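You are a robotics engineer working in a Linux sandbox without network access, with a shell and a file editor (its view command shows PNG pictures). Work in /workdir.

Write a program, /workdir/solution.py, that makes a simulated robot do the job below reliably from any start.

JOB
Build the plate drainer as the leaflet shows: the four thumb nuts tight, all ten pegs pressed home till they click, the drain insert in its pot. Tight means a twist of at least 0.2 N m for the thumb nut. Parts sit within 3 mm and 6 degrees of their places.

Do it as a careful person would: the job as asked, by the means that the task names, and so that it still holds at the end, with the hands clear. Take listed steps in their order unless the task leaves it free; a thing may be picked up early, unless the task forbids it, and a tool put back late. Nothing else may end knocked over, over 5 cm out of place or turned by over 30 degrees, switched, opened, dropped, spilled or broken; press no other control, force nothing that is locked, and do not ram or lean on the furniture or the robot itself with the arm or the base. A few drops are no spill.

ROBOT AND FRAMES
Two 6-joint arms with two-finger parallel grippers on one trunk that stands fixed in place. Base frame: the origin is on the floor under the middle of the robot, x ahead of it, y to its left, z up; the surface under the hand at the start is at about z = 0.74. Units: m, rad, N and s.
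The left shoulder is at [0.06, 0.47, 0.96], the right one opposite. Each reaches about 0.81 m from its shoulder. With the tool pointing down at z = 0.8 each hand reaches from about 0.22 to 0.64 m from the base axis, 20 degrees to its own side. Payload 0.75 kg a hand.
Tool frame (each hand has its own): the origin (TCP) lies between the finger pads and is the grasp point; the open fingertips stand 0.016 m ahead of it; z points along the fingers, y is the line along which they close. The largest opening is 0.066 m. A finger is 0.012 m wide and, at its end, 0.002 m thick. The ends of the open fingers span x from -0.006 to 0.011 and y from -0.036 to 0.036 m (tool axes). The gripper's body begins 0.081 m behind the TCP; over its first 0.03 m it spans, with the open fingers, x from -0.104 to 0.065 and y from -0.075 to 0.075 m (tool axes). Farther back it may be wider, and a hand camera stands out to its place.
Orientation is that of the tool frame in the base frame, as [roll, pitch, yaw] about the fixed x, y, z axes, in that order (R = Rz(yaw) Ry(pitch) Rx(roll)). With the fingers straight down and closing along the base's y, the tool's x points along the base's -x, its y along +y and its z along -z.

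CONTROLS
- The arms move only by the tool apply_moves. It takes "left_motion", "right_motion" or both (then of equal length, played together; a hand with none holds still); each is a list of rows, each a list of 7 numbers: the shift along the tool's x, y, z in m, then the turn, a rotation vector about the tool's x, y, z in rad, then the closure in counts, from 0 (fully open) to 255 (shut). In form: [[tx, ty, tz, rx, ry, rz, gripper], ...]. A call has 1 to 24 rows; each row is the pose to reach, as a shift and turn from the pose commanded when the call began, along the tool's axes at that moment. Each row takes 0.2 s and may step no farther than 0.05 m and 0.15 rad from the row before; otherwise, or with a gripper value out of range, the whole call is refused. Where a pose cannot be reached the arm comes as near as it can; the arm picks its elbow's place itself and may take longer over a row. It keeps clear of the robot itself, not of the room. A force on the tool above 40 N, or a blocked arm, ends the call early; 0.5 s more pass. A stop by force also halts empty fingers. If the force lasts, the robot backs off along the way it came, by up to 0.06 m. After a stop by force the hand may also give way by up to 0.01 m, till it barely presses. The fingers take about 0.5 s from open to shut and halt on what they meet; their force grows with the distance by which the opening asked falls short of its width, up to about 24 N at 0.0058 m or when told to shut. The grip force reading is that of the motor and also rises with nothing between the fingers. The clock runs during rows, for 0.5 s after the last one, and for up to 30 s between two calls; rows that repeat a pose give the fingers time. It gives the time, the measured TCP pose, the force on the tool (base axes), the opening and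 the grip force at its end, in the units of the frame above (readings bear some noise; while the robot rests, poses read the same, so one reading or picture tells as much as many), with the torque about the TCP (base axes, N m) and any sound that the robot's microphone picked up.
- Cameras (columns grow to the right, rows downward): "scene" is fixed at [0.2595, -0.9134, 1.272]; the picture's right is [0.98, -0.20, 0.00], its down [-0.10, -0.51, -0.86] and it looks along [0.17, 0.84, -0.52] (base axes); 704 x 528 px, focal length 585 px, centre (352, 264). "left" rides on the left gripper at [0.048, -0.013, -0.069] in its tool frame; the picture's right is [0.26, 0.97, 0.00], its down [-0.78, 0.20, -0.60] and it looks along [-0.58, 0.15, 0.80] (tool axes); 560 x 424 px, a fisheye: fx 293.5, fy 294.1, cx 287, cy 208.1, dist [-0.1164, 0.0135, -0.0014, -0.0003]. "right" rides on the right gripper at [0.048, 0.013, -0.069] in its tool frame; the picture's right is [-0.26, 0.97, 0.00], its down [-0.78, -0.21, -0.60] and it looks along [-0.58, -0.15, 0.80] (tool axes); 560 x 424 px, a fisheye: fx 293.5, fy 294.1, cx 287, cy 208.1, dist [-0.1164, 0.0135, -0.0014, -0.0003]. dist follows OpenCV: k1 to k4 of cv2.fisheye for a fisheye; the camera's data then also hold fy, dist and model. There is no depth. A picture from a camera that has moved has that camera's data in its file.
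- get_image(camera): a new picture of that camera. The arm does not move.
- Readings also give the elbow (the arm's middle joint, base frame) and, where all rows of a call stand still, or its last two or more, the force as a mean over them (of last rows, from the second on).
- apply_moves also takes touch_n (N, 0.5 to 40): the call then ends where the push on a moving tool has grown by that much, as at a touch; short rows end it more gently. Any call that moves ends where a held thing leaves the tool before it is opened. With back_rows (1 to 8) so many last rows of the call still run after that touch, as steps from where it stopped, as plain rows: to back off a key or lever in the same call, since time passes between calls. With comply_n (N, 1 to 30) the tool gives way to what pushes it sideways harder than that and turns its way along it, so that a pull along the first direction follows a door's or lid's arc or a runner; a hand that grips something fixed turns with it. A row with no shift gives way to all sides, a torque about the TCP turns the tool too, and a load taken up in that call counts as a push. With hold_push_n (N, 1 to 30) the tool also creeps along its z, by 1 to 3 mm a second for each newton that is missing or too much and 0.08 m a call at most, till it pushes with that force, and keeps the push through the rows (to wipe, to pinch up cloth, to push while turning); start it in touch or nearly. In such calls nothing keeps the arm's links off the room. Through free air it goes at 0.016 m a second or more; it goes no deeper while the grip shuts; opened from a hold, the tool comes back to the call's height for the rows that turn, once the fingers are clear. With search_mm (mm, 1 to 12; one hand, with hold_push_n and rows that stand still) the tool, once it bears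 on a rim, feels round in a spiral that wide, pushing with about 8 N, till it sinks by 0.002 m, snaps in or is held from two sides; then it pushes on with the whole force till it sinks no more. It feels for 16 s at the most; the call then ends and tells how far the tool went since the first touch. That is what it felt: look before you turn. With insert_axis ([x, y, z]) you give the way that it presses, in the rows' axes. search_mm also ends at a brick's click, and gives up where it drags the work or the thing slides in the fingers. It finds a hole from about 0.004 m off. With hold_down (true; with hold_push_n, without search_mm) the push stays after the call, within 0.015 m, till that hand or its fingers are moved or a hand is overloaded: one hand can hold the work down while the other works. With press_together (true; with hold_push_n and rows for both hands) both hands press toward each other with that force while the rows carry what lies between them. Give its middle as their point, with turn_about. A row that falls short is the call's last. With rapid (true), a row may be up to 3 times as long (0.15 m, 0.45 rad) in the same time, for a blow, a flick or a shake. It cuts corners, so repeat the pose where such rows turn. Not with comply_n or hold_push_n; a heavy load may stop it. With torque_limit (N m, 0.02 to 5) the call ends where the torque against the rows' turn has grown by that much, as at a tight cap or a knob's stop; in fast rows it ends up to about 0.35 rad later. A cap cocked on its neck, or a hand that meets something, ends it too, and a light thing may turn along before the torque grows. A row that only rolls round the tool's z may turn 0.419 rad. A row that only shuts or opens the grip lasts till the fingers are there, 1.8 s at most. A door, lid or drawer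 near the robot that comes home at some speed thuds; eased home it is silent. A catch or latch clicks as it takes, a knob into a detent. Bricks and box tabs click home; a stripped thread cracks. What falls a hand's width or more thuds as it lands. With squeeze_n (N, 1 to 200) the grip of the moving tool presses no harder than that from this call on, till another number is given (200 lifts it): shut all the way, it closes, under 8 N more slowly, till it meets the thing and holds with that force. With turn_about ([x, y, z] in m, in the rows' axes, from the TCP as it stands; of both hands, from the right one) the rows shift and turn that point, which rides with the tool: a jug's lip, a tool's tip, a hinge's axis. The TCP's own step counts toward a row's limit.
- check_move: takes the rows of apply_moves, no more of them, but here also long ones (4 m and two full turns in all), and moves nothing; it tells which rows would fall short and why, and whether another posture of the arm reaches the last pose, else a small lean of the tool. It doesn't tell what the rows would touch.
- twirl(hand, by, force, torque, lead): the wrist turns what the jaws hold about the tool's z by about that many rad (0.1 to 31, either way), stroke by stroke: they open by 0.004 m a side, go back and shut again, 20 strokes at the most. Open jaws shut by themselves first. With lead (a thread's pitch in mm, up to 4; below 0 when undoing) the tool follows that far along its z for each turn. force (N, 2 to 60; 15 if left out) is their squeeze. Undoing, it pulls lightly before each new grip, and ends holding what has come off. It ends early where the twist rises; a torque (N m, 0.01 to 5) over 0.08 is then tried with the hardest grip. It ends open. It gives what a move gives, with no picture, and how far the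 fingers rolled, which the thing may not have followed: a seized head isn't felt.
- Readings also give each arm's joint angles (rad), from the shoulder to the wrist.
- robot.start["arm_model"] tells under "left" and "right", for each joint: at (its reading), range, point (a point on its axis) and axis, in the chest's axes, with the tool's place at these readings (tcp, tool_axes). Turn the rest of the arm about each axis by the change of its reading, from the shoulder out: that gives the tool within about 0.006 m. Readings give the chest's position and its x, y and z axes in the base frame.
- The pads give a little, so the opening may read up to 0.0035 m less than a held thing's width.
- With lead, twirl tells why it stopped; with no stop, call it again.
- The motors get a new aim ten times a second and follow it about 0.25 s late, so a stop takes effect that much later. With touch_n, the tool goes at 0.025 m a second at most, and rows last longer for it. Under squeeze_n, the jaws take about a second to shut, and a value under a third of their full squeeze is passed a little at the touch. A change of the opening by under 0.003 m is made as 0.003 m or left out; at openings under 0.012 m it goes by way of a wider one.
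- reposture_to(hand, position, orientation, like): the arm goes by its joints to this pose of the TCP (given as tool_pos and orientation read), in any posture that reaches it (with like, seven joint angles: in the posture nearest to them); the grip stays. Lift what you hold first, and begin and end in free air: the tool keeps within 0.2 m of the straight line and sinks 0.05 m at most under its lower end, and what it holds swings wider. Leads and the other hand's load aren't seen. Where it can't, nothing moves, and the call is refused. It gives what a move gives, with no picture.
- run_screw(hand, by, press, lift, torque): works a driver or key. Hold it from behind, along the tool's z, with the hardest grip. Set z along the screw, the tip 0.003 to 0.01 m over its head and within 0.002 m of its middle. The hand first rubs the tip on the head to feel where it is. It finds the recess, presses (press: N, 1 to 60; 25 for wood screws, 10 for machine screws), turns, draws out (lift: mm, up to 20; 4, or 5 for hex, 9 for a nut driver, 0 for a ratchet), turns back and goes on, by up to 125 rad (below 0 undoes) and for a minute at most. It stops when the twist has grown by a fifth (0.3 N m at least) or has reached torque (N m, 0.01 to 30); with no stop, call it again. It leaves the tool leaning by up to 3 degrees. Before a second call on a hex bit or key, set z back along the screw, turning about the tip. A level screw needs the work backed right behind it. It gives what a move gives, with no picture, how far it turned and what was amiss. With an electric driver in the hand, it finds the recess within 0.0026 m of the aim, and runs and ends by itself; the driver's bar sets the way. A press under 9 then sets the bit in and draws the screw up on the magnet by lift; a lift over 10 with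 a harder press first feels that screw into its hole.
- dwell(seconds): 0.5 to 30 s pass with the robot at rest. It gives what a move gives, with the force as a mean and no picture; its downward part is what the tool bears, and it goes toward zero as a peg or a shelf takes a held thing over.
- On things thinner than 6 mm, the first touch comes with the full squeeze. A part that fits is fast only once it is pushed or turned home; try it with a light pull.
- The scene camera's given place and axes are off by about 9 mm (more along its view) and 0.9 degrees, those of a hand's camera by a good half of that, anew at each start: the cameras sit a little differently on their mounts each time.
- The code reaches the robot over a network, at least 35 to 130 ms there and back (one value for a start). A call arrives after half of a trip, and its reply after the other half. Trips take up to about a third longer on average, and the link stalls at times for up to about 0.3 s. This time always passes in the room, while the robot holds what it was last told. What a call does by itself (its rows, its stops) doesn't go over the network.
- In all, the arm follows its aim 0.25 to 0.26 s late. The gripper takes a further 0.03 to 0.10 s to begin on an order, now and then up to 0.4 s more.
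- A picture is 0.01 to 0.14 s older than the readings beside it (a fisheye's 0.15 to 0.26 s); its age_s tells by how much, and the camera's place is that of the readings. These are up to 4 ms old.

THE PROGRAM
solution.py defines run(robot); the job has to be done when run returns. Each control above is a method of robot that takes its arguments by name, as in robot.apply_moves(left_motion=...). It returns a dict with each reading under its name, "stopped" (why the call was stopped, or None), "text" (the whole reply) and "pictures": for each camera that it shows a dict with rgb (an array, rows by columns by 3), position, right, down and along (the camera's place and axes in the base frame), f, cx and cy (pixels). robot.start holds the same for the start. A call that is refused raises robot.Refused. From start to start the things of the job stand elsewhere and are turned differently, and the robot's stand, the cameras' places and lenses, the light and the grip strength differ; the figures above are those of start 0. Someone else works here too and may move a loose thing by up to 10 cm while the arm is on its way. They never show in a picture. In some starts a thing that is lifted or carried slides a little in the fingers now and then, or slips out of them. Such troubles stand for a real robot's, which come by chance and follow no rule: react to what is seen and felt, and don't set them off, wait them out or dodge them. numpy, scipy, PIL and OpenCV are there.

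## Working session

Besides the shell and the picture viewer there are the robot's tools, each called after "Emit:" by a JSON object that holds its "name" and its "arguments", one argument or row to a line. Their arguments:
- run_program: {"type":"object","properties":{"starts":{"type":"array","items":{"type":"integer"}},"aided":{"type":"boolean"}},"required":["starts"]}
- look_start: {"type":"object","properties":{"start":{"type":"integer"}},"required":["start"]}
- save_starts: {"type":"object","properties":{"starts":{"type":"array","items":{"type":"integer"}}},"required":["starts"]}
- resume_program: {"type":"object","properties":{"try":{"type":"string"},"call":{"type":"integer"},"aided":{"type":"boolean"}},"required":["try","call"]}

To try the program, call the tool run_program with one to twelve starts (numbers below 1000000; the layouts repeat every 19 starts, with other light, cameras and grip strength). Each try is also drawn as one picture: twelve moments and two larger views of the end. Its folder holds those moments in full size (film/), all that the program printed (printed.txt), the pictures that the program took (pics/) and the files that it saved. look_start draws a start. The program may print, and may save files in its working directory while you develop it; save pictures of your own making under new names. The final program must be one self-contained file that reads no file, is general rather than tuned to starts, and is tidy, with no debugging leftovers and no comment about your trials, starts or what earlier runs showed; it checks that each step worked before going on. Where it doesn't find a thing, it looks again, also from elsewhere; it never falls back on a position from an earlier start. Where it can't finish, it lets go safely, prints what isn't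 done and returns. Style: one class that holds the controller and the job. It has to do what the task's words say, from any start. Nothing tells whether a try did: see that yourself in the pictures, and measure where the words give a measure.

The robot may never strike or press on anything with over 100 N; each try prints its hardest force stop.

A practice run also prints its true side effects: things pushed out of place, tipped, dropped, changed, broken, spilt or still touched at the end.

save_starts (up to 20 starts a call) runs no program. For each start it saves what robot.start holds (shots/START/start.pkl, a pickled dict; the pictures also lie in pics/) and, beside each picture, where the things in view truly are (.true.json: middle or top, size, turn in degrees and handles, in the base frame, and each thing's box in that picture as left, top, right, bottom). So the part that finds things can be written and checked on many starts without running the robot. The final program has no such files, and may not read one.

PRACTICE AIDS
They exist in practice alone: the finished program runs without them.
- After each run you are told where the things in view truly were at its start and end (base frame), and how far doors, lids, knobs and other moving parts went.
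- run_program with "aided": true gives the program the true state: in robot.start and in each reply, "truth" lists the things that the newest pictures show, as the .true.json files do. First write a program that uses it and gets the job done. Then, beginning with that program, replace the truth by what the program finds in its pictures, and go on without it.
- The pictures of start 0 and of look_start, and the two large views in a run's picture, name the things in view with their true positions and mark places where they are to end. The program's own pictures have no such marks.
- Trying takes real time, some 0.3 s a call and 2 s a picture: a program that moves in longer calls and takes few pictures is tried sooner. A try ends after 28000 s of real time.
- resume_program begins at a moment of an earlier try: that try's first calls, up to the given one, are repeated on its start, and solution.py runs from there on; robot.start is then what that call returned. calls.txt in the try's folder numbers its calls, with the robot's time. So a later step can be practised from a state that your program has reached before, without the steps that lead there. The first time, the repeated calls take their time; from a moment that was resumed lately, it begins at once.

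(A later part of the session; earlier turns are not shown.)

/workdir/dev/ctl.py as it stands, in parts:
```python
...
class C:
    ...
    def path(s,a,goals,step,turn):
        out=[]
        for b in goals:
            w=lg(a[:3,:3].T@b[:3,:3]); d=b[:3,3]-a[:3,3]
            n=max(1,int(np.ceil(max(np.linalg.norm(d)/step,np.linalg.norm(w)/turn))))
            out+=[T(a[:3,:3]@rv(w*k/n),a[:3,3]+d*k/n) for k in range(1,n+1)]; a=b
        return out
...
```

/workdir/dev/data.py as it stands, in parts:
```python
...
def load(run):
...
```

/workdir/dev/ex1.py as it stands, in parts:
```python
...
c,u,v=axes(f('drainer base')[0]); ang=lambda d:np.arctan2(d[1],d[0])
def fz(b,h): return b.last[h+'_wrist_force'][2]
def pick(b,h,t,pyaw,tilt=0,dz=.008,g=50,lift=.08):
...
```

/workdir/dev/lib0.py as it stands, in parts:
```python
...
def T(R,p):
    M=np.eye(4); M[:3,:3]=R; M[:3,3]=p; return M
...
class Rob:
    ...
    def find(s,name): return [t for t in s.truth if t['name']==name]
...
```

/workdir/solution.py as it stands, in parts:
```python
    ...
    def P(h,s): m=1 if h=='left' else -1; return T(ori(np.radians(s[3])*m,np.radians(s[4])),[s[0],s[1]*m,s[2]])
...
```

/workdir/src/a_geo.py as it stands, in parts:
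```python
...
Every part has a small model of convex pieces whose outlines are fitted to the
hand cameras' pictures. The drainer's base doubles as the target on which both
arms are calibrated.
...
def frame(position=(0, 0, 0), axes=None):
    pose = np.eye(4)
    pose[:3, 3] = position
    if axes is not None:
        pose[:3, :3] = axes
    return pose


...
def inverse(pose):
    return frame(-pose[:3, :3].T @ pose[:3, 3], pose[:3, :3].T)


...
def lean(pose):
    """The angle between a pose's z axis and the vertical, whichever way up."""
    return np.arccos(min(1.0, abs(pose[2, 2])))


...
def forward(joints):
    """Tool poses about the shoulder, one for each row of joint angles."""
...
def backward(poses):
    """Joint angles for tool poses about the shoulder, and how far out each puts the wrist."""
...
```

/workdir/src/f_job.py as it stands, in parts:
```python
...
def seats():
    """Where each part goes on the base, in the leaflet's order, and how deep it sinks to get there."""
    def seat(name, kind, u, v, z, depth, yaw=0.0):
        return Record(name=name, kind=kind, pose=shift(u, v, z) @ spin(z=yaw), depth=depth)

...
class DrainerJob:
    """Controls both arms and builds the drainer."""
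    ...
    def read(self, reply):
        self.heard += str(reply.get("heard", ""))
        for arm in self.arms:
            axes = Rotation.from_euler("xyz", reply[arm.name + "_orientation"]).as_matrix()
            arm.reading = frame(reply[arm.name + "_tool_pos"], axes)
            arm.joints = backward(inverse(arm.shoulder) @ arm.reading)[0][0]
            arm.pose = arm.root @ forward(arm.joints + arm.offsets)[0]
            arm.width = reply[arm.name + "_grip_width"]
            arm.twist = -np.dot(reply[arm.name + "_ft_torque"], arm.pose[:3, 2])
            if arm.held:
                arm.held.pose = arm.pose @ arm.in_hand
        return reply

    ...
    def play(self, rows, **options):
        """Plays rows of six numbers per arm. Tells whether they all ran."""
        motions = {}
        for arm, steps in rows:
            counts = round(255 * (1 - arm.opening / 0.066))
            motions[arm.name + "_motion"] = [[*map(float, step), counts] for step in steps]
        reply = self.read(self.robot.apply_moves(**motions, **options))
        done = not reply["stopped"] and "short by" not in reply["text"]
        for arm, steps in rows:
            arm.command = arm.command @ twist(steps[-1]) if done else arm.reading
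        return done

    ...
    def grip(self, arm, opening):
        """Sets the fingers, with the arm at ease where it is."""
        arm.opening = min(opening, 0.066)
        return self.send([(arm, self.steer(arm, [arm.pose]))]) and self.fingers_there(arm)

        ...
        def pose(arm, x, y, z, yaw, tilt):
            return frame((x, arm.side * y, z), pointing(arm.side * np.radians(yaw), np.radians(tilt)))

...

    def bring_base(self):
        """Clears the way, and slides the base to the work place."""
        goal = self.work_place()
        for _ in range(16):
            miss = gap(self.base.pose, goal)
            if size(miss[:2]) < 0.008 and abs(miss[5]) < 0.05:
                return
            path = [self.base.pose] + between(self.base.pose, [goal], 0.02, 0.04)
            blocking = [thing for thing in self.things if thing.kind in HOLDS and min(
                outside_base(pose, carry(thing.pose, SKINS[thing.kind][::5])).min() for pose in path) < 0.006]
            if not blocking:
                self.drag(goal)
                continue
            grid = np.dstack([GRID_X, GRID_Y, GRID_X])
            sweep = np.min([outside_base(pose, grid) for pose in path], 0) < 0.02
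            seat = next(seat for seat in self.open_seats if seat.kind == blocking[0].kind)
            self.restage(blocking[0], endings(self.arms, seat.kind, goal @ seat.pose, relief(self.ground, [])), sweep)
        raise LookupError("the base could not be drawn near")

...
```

View /workdir/start0/pics/000_scene.png

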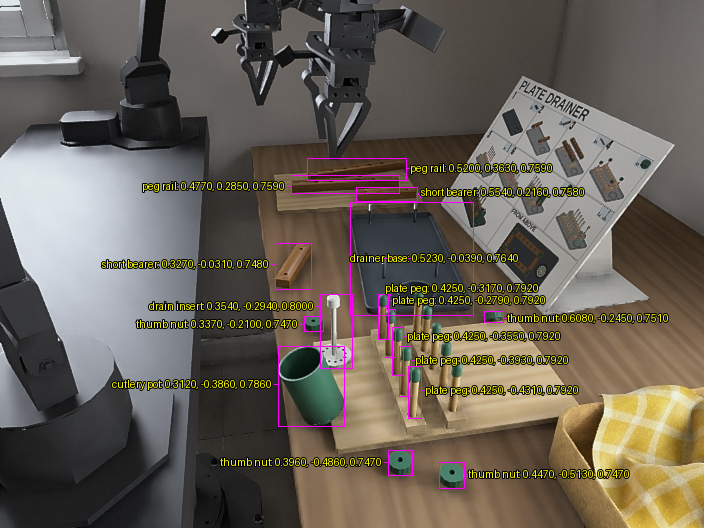

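```bash
cd /workdir && ls runs | tail -25 && ls runs/017* && head -12 runs/017*/calls.txt | cut -c1-200 | head -30; cat dev/load.py; cat dev/vt.py | head -70; cat dev/sheet.py; cat solution.py
```

```text
011_start13
012_start13
013_start13
014_start13
015_start13
016_start13
017_start13
018_start19
018_start20
018_start21
018_start22
018_start23
018_start24
018_start25
018_start26
018_start27
018_start28
019_start29
019_start30
019_start31
019_start33
019_start34
019_start35
019_start36
019_start37
calls.txt
film
film.png
log.pkl
pics
printed.txt
solution.py
1 1.3 s reposture_to
2 3.2 s reposture_to
3 5.4 s apply_moves
4 5.5 s get_image
5 6.4 s apply_moves
6 7.8 s apply_moves
7 9.3 s apply_moves
8 10.7 s apply_moves
9 10.7 s get_image
10 14.9 s apply_moves
11 14.9 s get_image
12 16.1 s apply_moves
import glob as _g
_src=''.join(open(f).read() for f in sorted(_g.glob('/workdir/src/*.py'))); open('/workdir/dev/all.py','w').write(_src)
exec(compile(_src,'/workdir/dev/all.py','exec'))
LOG=[]
import sys,glob,os,json,pickle,time
sys.path.insert(0,'/workdir/dev')
for f in ('a_geo','b_shape','c_vision','d_find'): exec(compile(open(f'/workdir/src/{f}.py').read(),f,'exec'))
LOG=[]
import data as DD
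from sheet import sheet
np.set_printoptions(precision=2,suppress=True,linewidth=200)
RUNS=sorted(os.path.basename(p) for p in glob.glob('/workdir/runs/01[89]_*'))
def mkview(d,mount=None):
    rgb=cv2.GaussianBlur(DD.rgb(d).astype(np.float32),(0,0),.7); c=d['c']
    v=Record(hand=d['h'],lens=c,rgb=rgb,camera=d['C'],width=d['w'],tool=d['tool'],q=d['q'],id=d['id'],truth=d['truth'])
    yy,xx=np.mgrid[:424,:560]; v.blank=np.where((np.hypot(xx-c['cx'],yy-c['cy'])>c['f']*.945)|(xx<2)|(yy<2)|(xx>557)|(yy>421),9,-9).astype(np.float32); v.cover=v.blank.copy()
    return v
def draw(v,parts,pose,im=None,col=(255,255,0),z=2,g=.7):
    if im is None: im=cv2.resize((255*(v.rgb/255)**g).astype(np.uint8),None,fx=z,fy=z,interpolation=cv2.INTER_CUBIC)
    for p in parts:
        P,_=outline(p,inverse(v.camera)@pose,3/293)
        for u in pixels(v.lens,P):
            x,y=np.round((u+.5)*z-.5).astype(int)
            if 0<=y<im.shape[0] and 0<=x<im.shape[1]: im[y,x]=col
    return im
def tpose(t,z=None):
    p=np.array(t['centre']); 
    if z is not None: p[2]=z
    return frame(p,rot(UP*np.radians(t['yaw'])))
def hullnormals(part,M):
    U=unit(carry(M,part.points)); mid=unit(U.mean(0)); a=unit(np.array([mid[2],0,-mid[0]])); g=U@np.c_[a,np.cross(mid,a)]/np.maximum(U@mid,.05)[:,None]
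    i=cv2.convexHull(g.astype(np.float32),returnPoints=False)[:,0]; n=unit(np.cross(U[i],U[np.roll(i,-1)])); return -n*np.sign(n@mid)[:,None]
def edges(v,parts,pose,reach=4,spread=2.):
    out=[]
    for s,sl,w,idx,pl in edge_profiles(v,parts,pose,reach):
        o,c=best_edges(s,np.zeros(len(s)),spread); k=np.floor(o+reach).astype(int); f=(o+reach-k)[:,None]; r=np.arange(len(o))
        uv=pl[r,k]*(1-f)+pl[r,k+1]*f; m=c>.5
        if m.any(): out.append((idx[0],DD.rays(v.lens,uv[m]),c[m]*w[m]))
    return out
def refine(make,x,sx,groups,doubt,its=4,reach=4,tau=1.):
    """groups: list of Record(pose, views, guess); make(x,view)->parts"""
    x=np.array(x,float); x0=x.copy(); sx=np.array(sx,float)*np.ones(len(x)); n=len(x)
    for it in range(its):
        H=np.diag(1/sx**2); g=-(x-x0)/sx**2; back=[]; allr=[]
        for G in groups:
            J=[];R=[];W=[]
            for v in G.views:
                P=make(x,v); E=edges(v,P,G.pose,reach,reach*.5); Ci=inverse(v.camera)
                if not E: continue
                f=lambda P,pose:np.concatenate([(d@hullnormals(P[i],Ci@pose).T).max(1)*293 for i,d,_ in E])
                r=f(P,G.pose); cols=[]
                for k in range(n): y=x.copy(); y[k]+=sx[k]*.02; cols.append((f(make(y,v),G.pose)-r)/(sx[k]*.02))
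                for k in range(6): e=np.zeros(6); e[k]=1e-4; cols.append((f(P,nudged(G.pose,e))-r)/1e-4)
                J.append(np.array(cols).T); R.append(r); W.append(np.concatenate([c for _,_,c in E])/(1+(r/tau)**2)**2*.3)
            if not J: continue
            J=np.concatenate(J);R=np.concatenate(R);W=np.concatenate(W); allr.append(R)
            A=J.T*W@J; b=-J.T@(W*R); pr=np.diag(1/np.square(doubt)); A[n:,n:]+=pr; b[n:]-=pr@gap(G.guess,G.pose)
            K=np.linalg.inv(A[n:,n:]); H+=A[:n,:n]-A[:n,n:]@K@A[n:,:n]; g+=b[:n]-A[:n,n:]@K@b[n:]; back.append((G,K,A[n:,:n],b[n:]))
        dx=np.linalg.solve(H,g); x+=dx
        for G,K,B,b in back: G.pose=nudged(G.pose,K@(b-B@dx))
        r=np.concatenate(allr); print(it,'n',len(r),'med %.3f'%np.median(np.abs(r)),'in1 %.2f'%np.mean(np.abs(r)<1),x)
    print(' sd',np.sqrt(np.diag(np.linalg.inv(H))))
    return x
def drawfit(v,parts,r,z=2,im=None,g=.7,pose=None):
    if im is None: im=cv2.resize((255*(v.rgb/255)**g).astype(np.uint8),None,fx=z,fy=z,interpolation=cv2.INTER_CUBIC)
    for s,sl,w,idx,pl in edge_profiles(v,parts,r.pose if pose is None else pose,4):
        o,c=best_edges(s,np.zeros(len(s)),1.5); m=c*np.exp(-.5*(o/1.2)**2)
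        for u,k in zip(pl[:,4],m):
            x,y=np.round((u+.5)*z-.5).astype(int); im[max(y,0):y+2,max(x,0):x+2]=(0,255,0) if k>.5 else (255,255,0) if k>.2 else (255,0,0)
    return im
import sys,glob,os
from PIL import Image, ImageDraw
def sheet(files,out='/workdir/v/s.png',cols=3,scale=1.,crop=None,gamma=None):
    ims=[]
    for f in files:
        im=Image.open(f).convert('RGB') if isinstance(f,str) else Image.fromarray(f)
        if crop: im=im.crop(crop)
        if gamma: im=im.point(lambda v:255*(v/255)**gamma)
        im=im.resize((int(im.width*scale),int(im.height*scale)),Image.BICUBIC if scale>1 else Image.LANCZOS)
        if isinstance(f,str): ImageDraw.Draw(im).text((3,3),os.path.basename(f)[:-4],fill='yellow',font_size=14)
        ims.append(im)
    w=max(i.width for i in ims);h=max(i.height for i in ims)
    W=Image.new('RGB',(w*cols,h*((len(ims)+cols-1)//cols)))
    for i,im in enumerate(ims): W.paste(im,(i%cols*w,i//cols*h))
    W.save(out)
if __name__=='__main__':
    import argparse; a=argparse.ArgumentParser(); a.add_argument('run'); a.add_argument('n',nargs='*',type=int); a.add_argument('-c',type=int,default=3); a.add_argument('-s',type=float,default=1); a.add_argument('-o',default='s'); a.add_argument('--crop',type=lambda s:tuple(map(int,s.split(',')))); a.add_argument('-g',type=float)
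    a=a.parse_args(); fs=sorted(glob.glob(f'/workdir/runs/{a.run}/pics/*.png'),key=lambda f:int(os.path.basename(f).split('_')[0]))
    if a.n: fs=[f for f in fs if int(os.path.basename(f).split('_')[0]) in a.n]
    sheet(fs,f'/workdir/v/{a.o}.png',a.c,a.s,a.crop,a.g)
import sys; sys.path.insert(0,'/workdir/dev')
from lib0 import *
S=[(.27,.15,1.03,0,0),(.40,.15,1.0,0,0),(.50,.15,.92,-20,15),(.42,.15,.90,-75,25),(.42,.19,.93,-140,10),(.42,.36,.97,-70,10),(.28,.40,1.03,0,0),(.42,.42,1.02,0,0),(.56,.40,1.0,0,10),(.56,.30,.98,60,0),(.47,.15,.93,80,-15),(.47,.17,.93,130,-28),(.36,.30,.93,20,0)]
def run(robot):
    b=Rob(robot)
    def P(h,s): m=1 if h=='left' else -1; return T(ori(np.radians(s[3])*m,np.radians(s[4])),[s[0],s[1]*m,s[2]])
    for h in ('right','left'):
        G=P(h,S[0]); b.call('reposture_to',hand=h,position=[float(x) for x in G[:3,3]],orientation=[float(x) for x in Rot.from_matrix(G[:3,:3]).as_euler('xyz')]); b.cmd[h]=G
    for s in S:
        r=b.go({h:P(h,s) for h in SH},turn=.145,hold=1)
        if 'short' in r['text'] or 'clear' in r['text']: print(s,r['text'][-200:])
        for h in SH: b.img(h)
    for g in (150,255):
        b.g={h:g for h in SH}; b.go({h:b.cmd[h] for h in SH},hold=1)
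        for h in SH: b.img(h)
    b.save()
```

```bash
cd /workdir && cat dev/data.py dev/cal.py | head -110; python3 -c "
import json;d=json.load(open('shots/0/pics/000_scene.true.json')) if __import__('os').path.exists('shots/0/pics/000_scene.true.json') else None
print(str(d)[:1500])"; ls shots/0 shots/0/pics
```

```text
import sys,glob,os,json,pickle,numpy as np,cv2
sys.path.insert(0,'/workdir/dev')
from lib0 import *
np.set_printoptions(precision=2,suppress=True,linewidth=200)
def project(c,P):
    x,y,z=P[...,0],P[...,1],P[...,2]; r=np.hypot(x,y)+1e-12
    if 'dist' not in c: return np.stack([c['cx']+c['f']*x/z,c['cy']+c['f']*y/z],-1)
    t=np.arctan2(r,z); k=c['dist']; t2=t*t; d=t*(1+t2*(k[0]+t2*(k[1]+t2*(k[2]+t2*k[3]))))/r
    return np.stack([c['cx']+c['f']*d*x,c['cy']+c['fy']*d*y],-1)
def rays(c,uv):
    uv=np.asarray(uv,float); x=(uv[...,0]-c['cx'])/c['f']; y=(uv[...,1]-c['cy'])/c.get('fy',c['f']); d=np.hypot(x,y)+1e-12
    if 'dist' in c:
        k=c['dist']; t=d.copy()
        for _ in range(12): t2=t*t; t=np.minimum(d/(1+t2*(k[0]+t2*(k[1]+t2*(k[2]+t2*k[3])))),1.6)
    else: t=np.arctan(d)
    return np.stack([np.sin(t)*x/d,np.sin(t)*y/d,np.cos(t)],-1)
def campose(c):
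    R=np.array([c['right'],c['down'],c['along']]).T; u,_,v=np.linalg.svd(R); return T(u@v,c['position'])
def load(run):
    L=pickle.load(open(f'/workdir/runs/{run}/log.pkl','rb'))
    fs=sorted([f for f in glob.glob(f'/workdir/runs/{run}/pics/*.png') if not os.path.basename(f).startswith('000')],key=lambda f:int(os.path.basename(f).split('_')[0]))
    out=[];last=L[0][1];i=0
    for name,e in L[1:]:
        if 'time_s' in e['r']: last=e['r']
        if name=='get_image':
            f=fs[i];i+=1;h=e['kw']['camera'];c=json.load(open(f[:-4]+'.json'))
            d=dict(f=f,h=h,c=c,C=campose(c),n=e['n'],id=int(os.path.basename(f).split('_')[0]),truth=e['r'].get('truth'))
            if h!='scene': d.update(tool=T(Rot.from_euler('xyz',last[h+'_orientation']).as_matrix(),last[h+'_tool_pos']),q=np.delete(last[h+'_joint angles'],2),w=last[h+'_grip_width'],cmd=e['cmd'][h])
            out.append(d)
    return L[0][1],out
def rgb(d): return cv2.imread(d['f'])[...,::-1].copy()
def ap(M,P): return P@M[:3,:3].T+M[:3,3]
from vt import *
SH={'left':np.array([.06,.47,.96]),'right':np.array([.06,-.47,.96])}
def whiten(info,extra): return np.linalg.cholesky(np.linalg.inv(np.linalg.inv(info)+extra)).T
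def camera(A,x,q): return frame(SH[A.h])@twist(x[12:18])@frame(-SH[A.h])@forward(A.ch,q+x[:6])[0]@inverse(twist(x[6:12]))@A.nom
def obs(v,r):
    L=np.eye(6); L[:3,3:]=np.cross(np.eye(3),r.pose[:3,3]-v.camera[:3,3]).T
    return (v.q,inverse(v.camera)@r.pose,v.camera,whiten(r.info,L@np.diag([.0004**2]*3+[.0015**2]*3)@L.T))
def ba(arms,B,pl=(.003,.003),fing=1.,scale=False):
    sig=np.r_[[.02,.012,.015,.05,.04,.05],[.006]*3,[.008]*3,[pl[0]]*3,[pl[1]]*3]; n=len(arms)*18
    def res(x):
        Bx=nudged(B,np.r_[x[n:n+2],0,0,0,x[n+2]]); o=[];p=[]
        for k,A in enumerate(arms):
            y=x[18*k:18*k+18]
            for q,Z,cam,W in A.obs:
                Z=Z.copy(); Z[:3,3]*=1+x[-1]; o.append(W@gap(cam@Z,cam@inverse(camera(A,y,q))@Bx))
            p+=[y/sig,gap(twist(y[6:12]),A.f.pose)/([.0007,.0007,.001,.003,.004,.003])*fing]
        return np.r_[np.concatenate(o),np.concatenate(p),x[-1]/(.01 if scale else 1e-6)]
    s=least_squares(res,np.r_[np.concatenate([A.x for A in arms]),np.zeros(4)],x_scale=.01,loss='soft_l1',ftol=1e-4)
    for k,A in enumerate(arms):
        A.x=s.x[18*k:18*k+18]
        for v in A.V: v.camera=camera(A,A.x,v.q)
    m=sum(len(A.obs) for A in arms)*6
    return nudged(B,np.r_[s.x[n:n+2],0,0,0,s.x[n+2]]),np.sqrt(np.mean(s.fun[:m]**2)),s.x[-1]
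def calibrate(run,BASE,use=(0,1,2,3,4,5,10,11)):
    st,D=DD.load(run); arms=[]; Bs=[]
    for h in SH:
        V=[mkview(d) for d in D[:-2] if d['h']==h]; nom=np.mean([inverse(v.tool)@v.camera for v in V],0); nom[:3,:3]=squared(nom[:3,:3].T)
        A=Record(h=h,V=V,nom=nom,ch=chain_of(st['arm_model'][h],np.array([0,0,.96])),f=find_fingers(V[:13],nom),obs=[]); A.x=np.r_[np.zeros(6),gap(np.eye(4),A.f.pose),np.zeros(6)]; arms.append(A)
        for i,v in enumerate(V):
            v.q=solve_joints(A.ch,v.camera@inverse(nom),v.q)[0]; v.camera=camera(A,A.x,v.q); paint(v.cover,v.lens,inverse(nom)@A.f.pose,finger_shape(v.width),9,3)
            if i in use:
                g=spot_base(v,frame((.52,0,TABLE),rot(UP*-np.pi/2)),.14,.4)
                if g is None: continue
                r=fit(BASE,g,[v],[.015]*3+[.05]*3,(20,12,6,4))
                if r.score>.68: A.obs.append(obs(v,r)); Bs.append(r.pose)
    B=frame(np.r_[np.median([b[:2,3] for b in Bs],0),TABLE],rot(UP*np.median([heading(b[:,0]) for b in Bs])))
    B,rms,_=ba(arms,B)
    for A in arms:
        A.obs=[]; A.fits=[]
        for i in use:
            v=A.V[i]; r=fit(BASE,B,[v],[.004]*3+[.015]*3,(10,6,4))
            if r.score>.6: A.obs.append(obs(v,r)); A.fits.append((v,r))
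    B,rms,_=ba(arms,B)
    tr={(t['name'],tuple(t['centre'])):t for d in D for t in d['truth']}
    return Record(arms=arms,B=B,rms=rms,truth=list(tr.values()),run=run)
def cached(run):
    c=pickle.load(open(f'/workdir/dev/cache/{run}.pkl','rb')); st,D=DD.load(run); D={d['id']:d for d in D}; c.V=[]
    for A in c.arms:
        for i,v in enumerate(A.V):
            w=mkview(D[v.id]); v.rgb,v.blank,v.cover=w.rgb,w.blank,w.cover; [paint(v.cover,v.lens,inverse(A.mount),p,9,3) for p in finger_shape(v.width)]; v.i=i; v.hand=v.cover.copy()
            if i<13: c.V.append(v)
    tb=tpose([t for t in c.truth if t['name']=='drainer base'][0],TABLE); c.G=c.B@inverse(tb)
    u={}
    for t in c.truth: u.setdefault((t['name'],)+tuple(np.round(np.array(t['centre'])/.004)),t)
    c.truth=list(u.values()); return c
def near(V,p,n=6,far=.4):
    o=[]
    for v in V:
        X=carry(inverse(v.camera),p); u=pixels(v.lens,X)
        if X[2]>0 and size(X)<far and sample(v.cover,u[None,None],9.)[0,0]<5: o.append((size(X),v))
    return [v for _,v in sorted(o,key=lambda a:a[0])[:n]]
def crop(v,parts,r,p,half=.06,out=300):
    u=pixels(v.lens,carry(inverse(v.camera),p)); h=half/size(p-v.camera[:3,3])*293; z=max(1,int(round(out/2/h))); im=drawfit(v,parts,r,z=z); h=out//2
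    im=np.pad(im,((h,h),(h,h),(0,0))); x,y=(u*z).astype(int); return im[y:y+out,x:x+out]
{'time_s': 0.0, 'things': [{'name': 'drainer base', 'centre': [0.523, -0.039, 0.764], 'size': [0.335, 0.17, 0.049], 'yaw': -96.0, 'tilt': 0, 'foot_top_z': [0.74, 0.789], 'box': [350, 202, 473, 315]}, {'name': 'short bearer', 'centre': [0.327, -0.031, 0.748], 'size': [0.128, 0.026, 0.016], 'yaw': 66.0, 'tilt': 0, 'foot_top_z': [0.74, 0.756], 'box': [275, 243, 311, 289]}, {'name': 'peg rail', 'centre': [0.477, 0.285, 0.759], 'size': [0.24, 0.028, 0.018], 'yaw': -2.0, 'tilt': 0, 'foot_top_z': [0.75, 0.768], 'box': [291, 175, 399, 193]}, {'name': 'short bearer', 'centre': [0.554, 0.216, 0.758], 'size': [0.128, 0.026, 0.016], 'yaw': -2.0, 'tilt': 0, 'foot_top_z': [0.75, 0.766], 'box': [356, 187, 417, 201]}, {'name': 'peg rail', 'centre': [0.52, 0.363, 0.759], 'size': [0.24, 0.028, 0.018], 'yaw': 11.0, 'tilt': 0, 'foot_top_z': [0.75, 0.768], 'box': [307, 158, 406, 180]}, {'name': 'cutlery pot', 'centre': [0.312, -0.386, 0.786], 'size': [0.056, 0.056, 0.08], 'yaw': 99.0, 'tilt': 18, 'foot_top_z': [0.738, 0.834], 'box': [278, 346, 344, 426]}, {'name': 'drain insert', 'centre': [0.354, -0.294, 0.8], 'size': [0.049, 0.049, 0.1], 'yaw': 57.0, 'tilt': 0, 'foot_top_z': [0.75, 0.85], 'box': [320, 294, 352, 368]}, {'name': 'thumb nut', 'centre': [0.447, -0.513, 0.747], 'size': [0.025, 0.025, 0.014], 'yaw': -42.0, 'tilt': 0, 'foot_top_z': [0.74, 0.754], 'box': [439, 462, 464, 488]}, {'name': 'thumb nut', 'centre': [0.337, -0.21, 0.747], 'size': [0.025, 0.025, 0.014], 'yaw': -84.0, 'tilt': 0,
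shots/0:
pics
start.pkl

shots/0/pics:
000_left.json
000_left.png
000_left.true.json
000_right.json
000_right.png
000_right.true.json
000_scene.json
000_scene.png
000_scene.true.json
```

```bash
cd /workdir && df -h . | tail -1 && du -sh runs && cat > dev/harness.py <<'EOF'


# ======== development harness (not part of the final file)
import os, pickle, zlib, time, traceback
LOG = []
np.set_printoptions(precision=4, suppress=True, linewidth=220)
OUT = open("log.txt", "w", buffering=1)
S = Record(n=0, t=0.0, depth=0, looks=[], truth=None, job=None, calls=[], t0=time.time())
def say(*a): OUT.write("  " * S.depth + " ".join(map(str, a)) + "\n")
def mm(v): return "(" + ",".join("%.1f" % (1000 * x) for x in v) + ")"
def brief(a):
    if isinstance(a, Record):
        if hasattr(a, "side"): return a.name
        if hasattr(a, "depth"): return a.name
        if hasattr(a, "kind"): return "%s@%s l%d" % (a.kind, mm(a.pose[:3, 3]), np.degrees(lean(a.pose)))
        if hasattr(a, "grip"): return "%s a%.2f r%.1f o%.0f c%.1f" % (a.arm.name, a.grip.family[1], a.grip.family[0], a.grip.opening * 1000, a.cost)
        return "."
    if isinstance(a, np.ndarray): return mm(a[:3, 3]) + "l%d" % np.degrees(lean(a)) if a.shape == (4, 4) else str(a) if a.size < 7 else "."
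    if isinstance(a, (list, dict, tuple)): return "."
    if isinstance(a, float): return "%.4g" % a
    return str(a)
class Proxy:
    def __init__(s, robot): s._r = robot; s.start = robot.start; s.Refused = robot.Refused
    def __getattr__(s, name):
        def call(**kw):
            try: r = getattr(s._r, name)(**kw)
            except s.Refused as e:
                say("REFUSED", name, e); raise
            S.n += 1
            if "truth" in r: S.truth = r["truth"]
            if "time_s" in r and name != "get_image":
                S.t = r["time_s"]; hs = [h for h in ("left", "right") if h + "_motion" in kw or kw.get("hand") == h]
                o = "#%d %.1f %s" % (S.n, S.t, name[:3])
                for h in hs:
                    arm = S.job.arms[h == "right"]; P = frame(r[h + "_tool_pos"], Rotation.from_euler("xyz", r[h + "_orientation"]).as_matrix())
                    q, st = backward(inverse(arm.shoulder) @ P); T = arm.root @ forward(q[0] + arm.offsets)[0]
                    o += " %s%s %s s%.3f q5=%.2f F%s Tz%.2f w%.1f" % (h[0].upper(), len(kw.get(h + "_motion", [])), mm(T[:3, 3]), st[0], q[0][5], np.round(r[h + "_wrist_force"]).astype(int).tolist(), np.dot(r[h + "_ft_torque"], P[:3, 2]), 1000 * r[h + "_grip_width"])
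                if r.get("stopped"): o += " STOP " + str(r["stopped"])[:150]
                if "short by" in r["text"]: o += " SHORT " + r["text"][max(r["text"].find("short by") - 40, 0):][:160].replace("\n", " ")
                if r.get("heard"): o += " HEARD " + str(r["heard"])
                say(o); S.calls.append((S.n, name, kw, {k: v for k, v in r.items() if k not in ("pictures", "truth")}))
            return r
        return call
_fit = fit
def fit(parts, pose, views, *a, **k):
    r = _fit(parts, pose, views, *a, **k)
    if S.looks and len(views) == 1 and views[0].rgb is S.rgb:
        kind = next((k for k, v in SHAPES.items() if v is parts), None)
        S.looks[-1]["fits"].append(dict(kind=kind, guess=pose, pose=r.pose, score=r.score, count=r.count, camera=views[0].camera, scores=r.scores))
    return r
S.rgb = None
def dump():
    pickle.dump(dict(looks=S.looks, calls=S.calls), open("looks.pkl", "wb"))
class Dev(DrainerJob):
    def picture(s, arm):
        v = DrainerJob.picture(s, arm); S.rgb = v.rgb
        S.looks.append(dict(n=S.n, arm=arm.name, lens=v.lens, given=v.given, reading=v.reading, width=v.width, truth=S.truth, fits=[]))
        return v
    def look(s, arm):
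        v = DrainerJob.look(s, arm)
        S.looks[-1].update(camera=v.camera, mount=arm.mount, pose=arm.pose, held=arm.held and (arm.held.kind, arm.in_hand), things=[(t.kind, t.pose, t.seat and t.seat.name, t is arm.held) for t in s.things])
        say("look #%d" % S.n); return v
    def checkpoint(s):
        os.makedirs("ck", exist_ok=True)
        open("ck/%d.pkl" % S.n, "wb").write(zlib.compress(pickle.dumps({k: v for k, v in vars(s).items() if k != "robot"}), 1)); dump()
        say("CHECKPOINT", S.n, "t %.0f wall %.0f" % (S.t, time.time() - S.t0))
def traced(name, short):
    inner = getattr(Dev, name)
    def outer(s, *a, **k):
        head = name + " " + " ".join(x for x in map(brief, a) if x != ".")
        if name in ("install", "bring_base") or (name in CFG.get("ck", ())): s.checkpoint()
        if name == "install" and (CFG.get("stop") and CFG["stop"] in a[0].name): raise LookupError("dev stop")
        if name == "install" and any(x in a[0].name for x in CFG.get("skip", ())): return
        if not short: say(">", head)
        f0 = len(S.looks[-1]["fits"]) if S.looks else 0; l0 = len(S.looks)
        S.depth += 1
        try: r = inner(s, *a, **k)
        finally: S.depth -= 1
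        if short:
            fits = S.looks[-1]["fits"][f0:] if len(S.looks) == l0 and l0 else []
            best = max(fits, key=lambda f: f["score"], default=None)
            say("-", head, "=", brief(r), "" if not best else "[%d fits s%.2f n%d d%s r%s]" % (len(fits), best["score"], best["count"], mm(gap(fits[0]["guess"], best["pose"])[:3]), mm(gap(fits[0]["guess"], best["pose"])[3:])))
        else: say("<", name, brief(r))
        return r
    setattr(Dev, name, outer)
for n in "bring_base install pick put_down restage set_aside drag find_base fit_in enter sink screw tighten press seat_peg confirm find_again search let_go prepare feel_round travel".split():
    if hasattr(Dev, n): traced(n, False)
for n in "sight_base sight_loose sight_held aim holding".split():
    if hasattr(Dev, n): traced(n, True)
def run(robot):
    p = Proxy(robot)
    if CFG.get("resume"):
        job = Dev.__new__(Dev); vars(job).update(pickle.loads(zlib.decompress(open(CFG["resume"], "rb").read()))); job.robot = p
        S.n = int(os.path.basename(CFG["resume"])[:-4]); job.prepare = lambda: None
        if len(job.open_seats) < len(seats()) or CFG.get("nodrag"): job.bring_base = lambda: None
    else: job = Dev(p)
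    S.job = job
    try:
        if CFG.get("script"): exec(open(CFG["script"]).read(), {**globals(), "job": job})
        else: job.run()
    except Exception:
        say(traceback.format_exc()); print(traceback.format_exc()[-700:])
    dump(); print("calls %d sim %.0f wall %.0f" % (S.n, S.t, time.time() - S.t0))
EOF
cat > build.py <<'EOF'
import sys,glob
src=''.join(open(f).read() for f in sorted(glob.glob('/workdir/src/*.py')))
if sys.argv[1:]!=['final']:
    cfg=eval('dict(%s)'%','.join(sys.argv[1:]))
    src+='\n\nCFG = %r\n'%cfg+open('/workdir/dev/harness.py').read()
compile(src,'solution.py','exec'); open('/workdir/solution.py','w').write(src); print(len(src.splitlines()),'lines')
EOF
cp solution.py dev/survey_script.py; python3 build.py "stop='rail'"; cat v/off21.txt | head -40
```

```text
/dev/vda        252G  2.1G   80G   3% /
570M	runs
1689 lines
  pick nut [ 0.343 -0.09 ] l0 R s0.474 t0 a0.00 c0.0 -> put [ 0.556 -0.324  0.756] l0/0 R s0.517 t0
  pick bearer [0.361 0.126] l7 L s0.486 t7 a0.00 c0.0 -> put [0.416 0.44  0.748] l0/0 L s0.361 t0
  drag [ 0.531 -0.053] -> [ 0.38 -0.03]
  pick bearer [0.416 0.44 ] l0 L s0.361 t0 a0.00 c0.0 -> put [0.36  0.012 0.754] l0/0 L s0.545 t0
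  pick bearer [0.36  0.012] l0 R s0.523 t14 a-0.26 c0.4 => right bearer R s0.461 t14 c0.2
  pick bearer [0.641 0.236] l8 L s0.566 t21 a0.52 c5.2 => left bearer L s0.417 t29 c2.3
  pick rail [0.474 0.267] l0 L s0.420 t15 a-0.26 c0.9 => far rail L s0.551 t14 c0.5
  pick rail [0.497 0.357] l0 L s0.454 t0 a0.00 c0.2 => near rail L s0.542 t0 c0.1
  pick nut [ 0.556 -0.324] l0 R s0.517 t0 a0.00 c0.0 => far right nut R s0.524 t0 c0.0
  pick nut [ 0.6   -0.426] l0 R s0.542 t0 a0.00 c0.1 => near right nut R s0.465 t0 c0.0
  pick nut [ 0.321 -0.497] l0 R s0.288 t14 a0.26 c0.5 -> put [0.336 0.012 0.787] l0/0 R s0.517 t14
  pick nut [0.336 0.012] l0 L s0.536 t0 a0.00 c0.0 => far left nut L s0.513 t0 c0.0
  pick nut [ 0.643 -0.405] l0 R s0.557 t14 a-0.26 c0.8 -> put [0.38  0.012 0.753] l0/0 R s0.552 t14
  pick nut [0.38  0.012] l0 L s0.559 t0 a0.00 c0.7 => near left nut L s0.454 t0 c0.0
  pick peg [ 0.478 -0.282] l0 R s0.528 t29 a-0.52 c2.3 => peg 1 of the far row R s0.559 t29 c1.1
  pick peg [ 0.478 -0.321] l0 R s0.524 t29 a-0.52 c1.3 => peg 2 of the far row R s0.533 t29 c0.4
  pick peg [ 0.478 -0.358] l0 R s0.391 t14 a-0.26 c1.3 => peg 3 of the far row R s0.558 t14 c0.8
  pick peg [ 0.428 -0.283] l0 R s0.372 t14 a-0.26 c0.3 => peg 4 of the far row R s0.533 t14 c0.1
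  pick peg [ 0.477 -0.396] l0 R s0.381 t14 a-0.26 c0.3 => peg 5 of the far row R s0.509 t14 c0.1
  pick peg [ 0.428 -0.321] l0 R s0.479 t29 a-0.52 c1.2 => peg 1 of the near row R s0.513 t29 c0.4
  pick peg [ 0.477 -0.434] l0 R s0.376 t14 a-0.26 c0.3 => peg 2 of the near row R s0.536 t14 c0.1
  pick peg [ 0.428 -0.359] l0 R s0.349 t14 a-0.26 c0.3 => peg 3 of the near row R s0.509 t14 c0.1
  pick peg [ 0.428 -0.396] l0 R s0.386 t0 a0.00 c0.0 => peg 4 of the near row R s0.534 t0 c0.0
  pick peg [ 0.428 -0.435] l0 R s0.379 t0 a0.00 c0.0 => peg 5 of the near row R s0.507 t0 c0.0
  pick pot [ 0.461 -0.534] l0 R s0.405 t0 a0.00 c1.7 => pot R s0.455 t0 c0.0
  pick insert [ 0.366 -0.259] l0 R s0.387 t0 a0.00 c0.0 => insert R s0.461 t0 c0.0
```

Emit:
{"name": "run_program", "arguments": {
  "starts": [19,21,22,23],
  "aided": true
}}

```text
start 19: the program ran to its end; ended at 196 s after 134 calls; force stops 0; side effects: none; picture: runs/020_start19/film.png
truly, at the start (base frame, m): drainer base middle [0.523, -0.039, 0.764], turned -96.0 degrees; short bearer middle [0.327, -0.031, 0.748], turned 66.0 degrees; peg rail middle [0.477, 0.285, 0.759], turned -2.0 degrees; short bearer middle [0.554, 0.216, 0.758], turned -2.0 degrees; peg rail middle [0.52, 0.363, 0.759], turned 11.0 degrees; cutlery pot middle [0.312, -0.386, 0.786], turned 99.0 degrees; drain insert middle [0.354, -0.294, 0.8], turned 57.0 degrees; thumb nut middle [0.447, -0.513, 0.747], turned -42.0 degrees; thumb nut middle [0.337, -0.21, 0.747], turned -84.0 degrees; thumb nut middle [0.608, -0.245, 0.751], turned -2.0 degrees; thumb nut middle [0.396, -0.486, 0.747], turned 95.0 degrees; plate peg middle [0.425, -0.279, 0.792], turned -90.0 degrees; plate peg middle [0.425,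 -0.317, 0.792], turned -90.0 degrees; plate peg middle [0.425, -0.355, 0.792], turned -90.0 degrees; plate peg middle [0.425, -0.393, 0.792], turned -90.0 degrees; plate peg middle [0.425, -0.431, 0.792], turned -90.0 degrees
truly, at the end (base frame, m): drainer base middle [0.385, -0.017, 0.764], turned -90.0 degrees; short bearer middle [0.384, -0.084, 0.754], turned 0.0 degrees; peg rail middle [0.477, 0.285, 0.759], turned -2.0 degrees; short bearer middle [0.385, 0.124, 0.754], turned 0.0 degrees; peg rail middle [0.52, 0.363, 0.759], turned 11.0 degrees; cutlery pot middle [0.312, -0.386, 0.786], turned 99.0 degrees; drain insert middle [0.354, -0.294, 0.8], turned 57.0 degrees; thumb nut middle [0.447, -0.513, 0.747], turned -42.0 degrees; thumb nut middle [0.337, -0.21, 0.747], turned -84.0 degrees; thumb nut middle [0.608, -0.245, 0.751], turned -2.0 degrees; thumb nut middle [0.396, -0.486, 0.747], turned 95.0 degrees; plate peg middle [0.425, -0.279, 0.792], turned -90.0 degrees; plate peg middle [0.425, -0.317, 0.792], turned -90.0 degrees; plate peg middle [0.425, -0.355, 0.792], turned -90.0 degrees; plate peg middle [0.425, -0.393, 0.792], turned -90.0 degrees; plate peg middle [0.425, -0.431, 0.792], turned -90.0 degrees
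Stopped: dev stop. Not done: far rail, near rail, far right nut, near right nut, far left nut, near left nut, peg 1 of the far row, peg 2 of the far row, peg 3 of the far row, peg 4 of the far row, peg 5 of the far row, peg 1 of the near row, peg 2 of the near row, peg 3 of the near row, peg 4 of the near row, peg 5 of the near row, pot, insert
calls 134 sim 196 wall 353

start 21: the program ran to its end; ended at 535 s after 332 calls; force stops 1, the hardest at 40 N; side effects: drainer bearer1 is still touched; picture: runs/020_start21/film.png
truly, at the start (base frame, m): drainer base middle [0.527, -0.05, 0.764], turned -93.0 degrees; short bearer middle [0.358, 0.129, 0.755], turned 150.0 degrees; peg rail middle [0.47, 0.27, 0.759], turned 8.0 degrees; short bearer middle [0.637, 0.239, 0.757], turned -164.0 degrees; peg rail middle [0.493, 0.359, 0.759], turned -167.0 degrees; cutlery pot middle [0.457, -0.53, 0.78], turned 58.0 degrees; drain insert middle [0.363, -0.256, 0.8], turned 128.0 degrees; thumb nut middle [0.339, -0.087, 0.747], turned -23.0 degrees; thumb nut middle [0.596, -0.422, 0.757], turned -105.0 degrees; thumb nut middle [0.318, -0.494, 0.747], turned -117.0 degrees; thumb nut middle [0.639, -0.401, 0.757], turned 11.0 degrees; plate peg middle [0.425, -0.279, 0.792], turned -90.0 degrees; plate peg middle [0.425, -0.317, 0.792], turned -90.0 degrees; plate peg middle [0.425, -0.355, 0.792], turned -90.0 degrees; plate peg middle [0.425, -0.393, 0.792], turned -90.0 degrees; plate peg middle [0.425, -0.431, 0.792], turned -90.0 degrees
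truly, at the end (base frame, m): drainer base middle [0.386, -0.006, 0.764], turned -87.0 degrees; short bearer middle [0.389, -0.072, 0.754], turned -177.0 degrees; peg rail middle [0.469, 0.274, 0.759], turned 6.0 degrees; short bearer middle [0.281, 0.425, 1.008], turned 1.0 degrees; peg rail middle [0.495, 0.362, 0.759], turned -169.0 degrees; cutlery pot middle [0.457, -0.53, 0.78], turned 58.0 degrees; drain insert middle [0.363, -0.256, 0.8], turned 128.0 degrees; thumb nut middle [0.554, -0.322, 0.757], turned -24.0 degrees; thumb nut middle [0.596, -0.422, 0.757], turned -105.0 degrees; thumb nut middle [0.318, -0.494, 0.747], turned -117.0 degrees; thumb nut middle [0.639, -0.401, 0.757], turned 11.0 degrees; plate peg middle [0.425, -0.279, 0.792], turned -90.0 degrees; plate peg middle [0.425, -0.317, 0.792], turned -90.0 degrees; plate peg middle [0.425, -0.355, 0.792], turned -90.0 degrees; plate peg middle [0.425, -0.393, 0.792], turned -90.0 degrees; plate peg middle [0.425, -0.431, 0.792], turned -90.0 degrees
Stopped: no room to put a bearer down. Not done: left bearer, far rail, near rail, far right nut, near right nut, far left nut, near left nut, peg 1 of the far row, peg 2 of the far row, peg 3 of the far row, peg 4 of the far row, peg 5 of the far row, peg 1 of the near row, peg 2 of the near row, peg 3 of the near row, peg 4 of the near row, peg 5 of the near row, pot, insert
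calls 332 sim 535 wall 820

start 22: the program ran to its end; ended at 304 s after 208 calls; force stops 0; side effects: none; picture: runs/020_start22/film.png
truly, at the start (base frame, m): drainer base middle [0.496, 0.075, 0.764], turned -86.0 degrees; short bearer middle [0.282, 0.232, 0.748], turned 97.0 degrees; peg rail middle [0.447, 0.379, 0.759], turned 1.0 degrees; short bearer middle [0.509, 0.335, 0.758], turned 179.0 degrees; peg rail middle [0.48, 0.536, 0.755], turned 128.0 degrees; cutlery pot middle [0.573, -0.225, 0.79], turned 17.0 degrees; drain insert middle [0.355, -0.408, 0.79], turned 48.0 degrees; thumb nut middle [0.28, -0.016, 0.747], turned 151.0 degrees; thumb nut middle [0.303, 0.08, 0.747], turned 163.0 degrees; thumb nut middle [0.331, -0.076, 0.747], turned 105.0 degrees; thumb nut middle [0.58, -0.291, 0.757], turned -61.0 degrees; plate peg middle [0.375, -0.179, 0.792], turned -90.0 degrees; plate peg middle [0.375, -0.217, 0.792], turned -90.0 degrees; plate peg middle [0.375, -0.255, 0.792], turned -90.0 degrees; plate peg middle [0.375, -0.293, 0.792], turned -90.0 degrees; plate peg middle [0.375, -0.331, 0.792], turned -90.0 degrees
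truly, at the end (base frame, m): drainer base middle [0.379, 0.023, 0.764], turned -90.0 degrees; short bearer middle [0.379, -0.043, 0.754], turned 0.0 degrees; peg rail middle [0.447, 0.379, 0.759], turned 1.0 degrees; short bearer middle [0.379, 0.165, 0.754], turned 0.0 degrees; peg rail middle [0.48, 0.536, 0.755], turned 128.0 degrees; cutlery pot middle [0.573, -0.225, 0.79], turned 17.0 degrees; drain insert middle [0.355, -0.408, 0.79], turned 48.0 degrees; thumb nut middle [0.318, -0.211, 0.757], turned 139.0 degrees; thumb nut middle [0.499, -0.267, 0.757], turned -175.0 degrees; thumb nut middle [0.498, -0.208, 0.757], turned -166.0 degrees; thumb nut middle [0.58, -0.291, 0.757], turned -61.0 degrees; plate peg middle [0.375, -0.179, 0.792], turned -90.0 degrees; plate peg middle [0.375, -0.217, 0.792], turned -90.0 degrees; plate peg middle [0.375, -0.255, 0.792], turned -90.0 degrees; plate peg middle [0.375, -0.293, 0.792], turned -90.0 degrees; plate peg middle [0.375, -0.331, 0.792], turned -90.0 degrees
Stopped: dev stop. Not done: far rail, near rail, far right nut, near right nut, far left nut, near left nut, peg 1 of the far row, peg 2 of the far row, peg 3 of the far row, peg 4 of the far row, peg 5 of the far row, peg 1 of the near row, peg 2 of the near row, peg 3 of the near row, peg 4 of the near row, peg 5 of the near row, pot, insert
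calls 208 sim 304 wall 510

start 23: the program ran to its end; ended at 247 s after 166 calls; force stops 0; side effects: none; picture: runs/020_start23/film.png
truly, at the start (base frame, m): drainer base middle [0.542, -0.002, 0.764], turned -93.0 degrees; short bearer middle [0.338, -0.014, 0.748], turned -106.0 degrees; peg rail middle [0.458, 0.318, 0.759], turned 3.0 degrees; short bearer middle [0.358, 0.16, 0.748], turned 178.0 degrees; peg rail middle [0.414, 0.402, 0.759], turned -3.0 degrees; cutlery pot middle [0.514, -0.465, 0.78], turned 90.0 degrees; drain insert middle [0.371, -0.431, 0.79], turned -54.0 degrees; thumb nut middle [0.575, -0.212, 0.757], turned 22.0 degrees; thumb nut middle [0.299, -0.442, 0.747], turned -141.0 degrees; thumb nut middle [0.408, -0.181, 0.747], turned -178.0 degrees; thumb nut middle [0.365, -0.177, 0.747], turned 164.0 degrees; plate peg middle [0.425, -0.229, 0.792], turned -90.0 degrees; plate peg middle [0.425, -0.267, 0.792], turned -90.0 degrees; plate peg middle [0.425, -0.305, 0.792], turned -90.0 degrees; plate peg middle [0.425, -0.343, 0.792], turned -90.0 degrees; plate peg middle [0.425, -0.381, 0.792], turned -90.0 degrees
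truly, at the end (base frame, m): drainer base middle [0.382, -0.015, 0.764], turned -90.0 degrees; short bearer middle [0.382, -0.081, 0.754], turned 180.0 degrees; peg rail middle [0.458, 0.318, 0.759], turned 3.0 degrees; short bearer middle [0.383, 0.127, 0.754], turned 0.0 degrees; peg rail middle [0.414, 0.402, 0.759], turned -3.0 degrees; cutlery pot middle [0.514, -0.465, 0.78], turned 90.0 degrees; drain insert middle [0.371, -0.431, 0.79], turned -54.0 degrees; thumb nut middle [0.575, -0.212, 0.757], turned 22.0 degrees; thumb nut middle [0.299, -0.442, 0.747], turned -141.0 degrees; thumb nut middle [0.542, -0.267, 0.757], turned 3.0 degrees; thumb nut middle [0.365, -0.268, 0.757], turned 164.0 degrees; plate peg middle [0.425, -0.229, 0.792], turned -90.0 degrees; plate peg middle [0.425, -0.267, 0.792], turned -90.0 degrees; plate peg middle [0.425, -0.305, 0.792], turned -90.0 degrees; plate peg middle [0.425, -0.343, 0.792], turned -90.0 degrees; plate peg middle [0.425, -0.381, 0.792], turned -90.0 degrees
Stopped: dev stop. Not done: far rail, near rail, far right nut, near right nut, far left nut, near left nut, peg 1 of the far row, peg 2 of the far row, peg 3 of the far row, peg 4 of the far row, peg 5 of the far row, peg 1 of the near row, peg 2 of the near row, peg 3 of the near row, peg 4 of the near row, peg 5 of the near row, pot, insert
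calls 166 sim 247 wall 420
```

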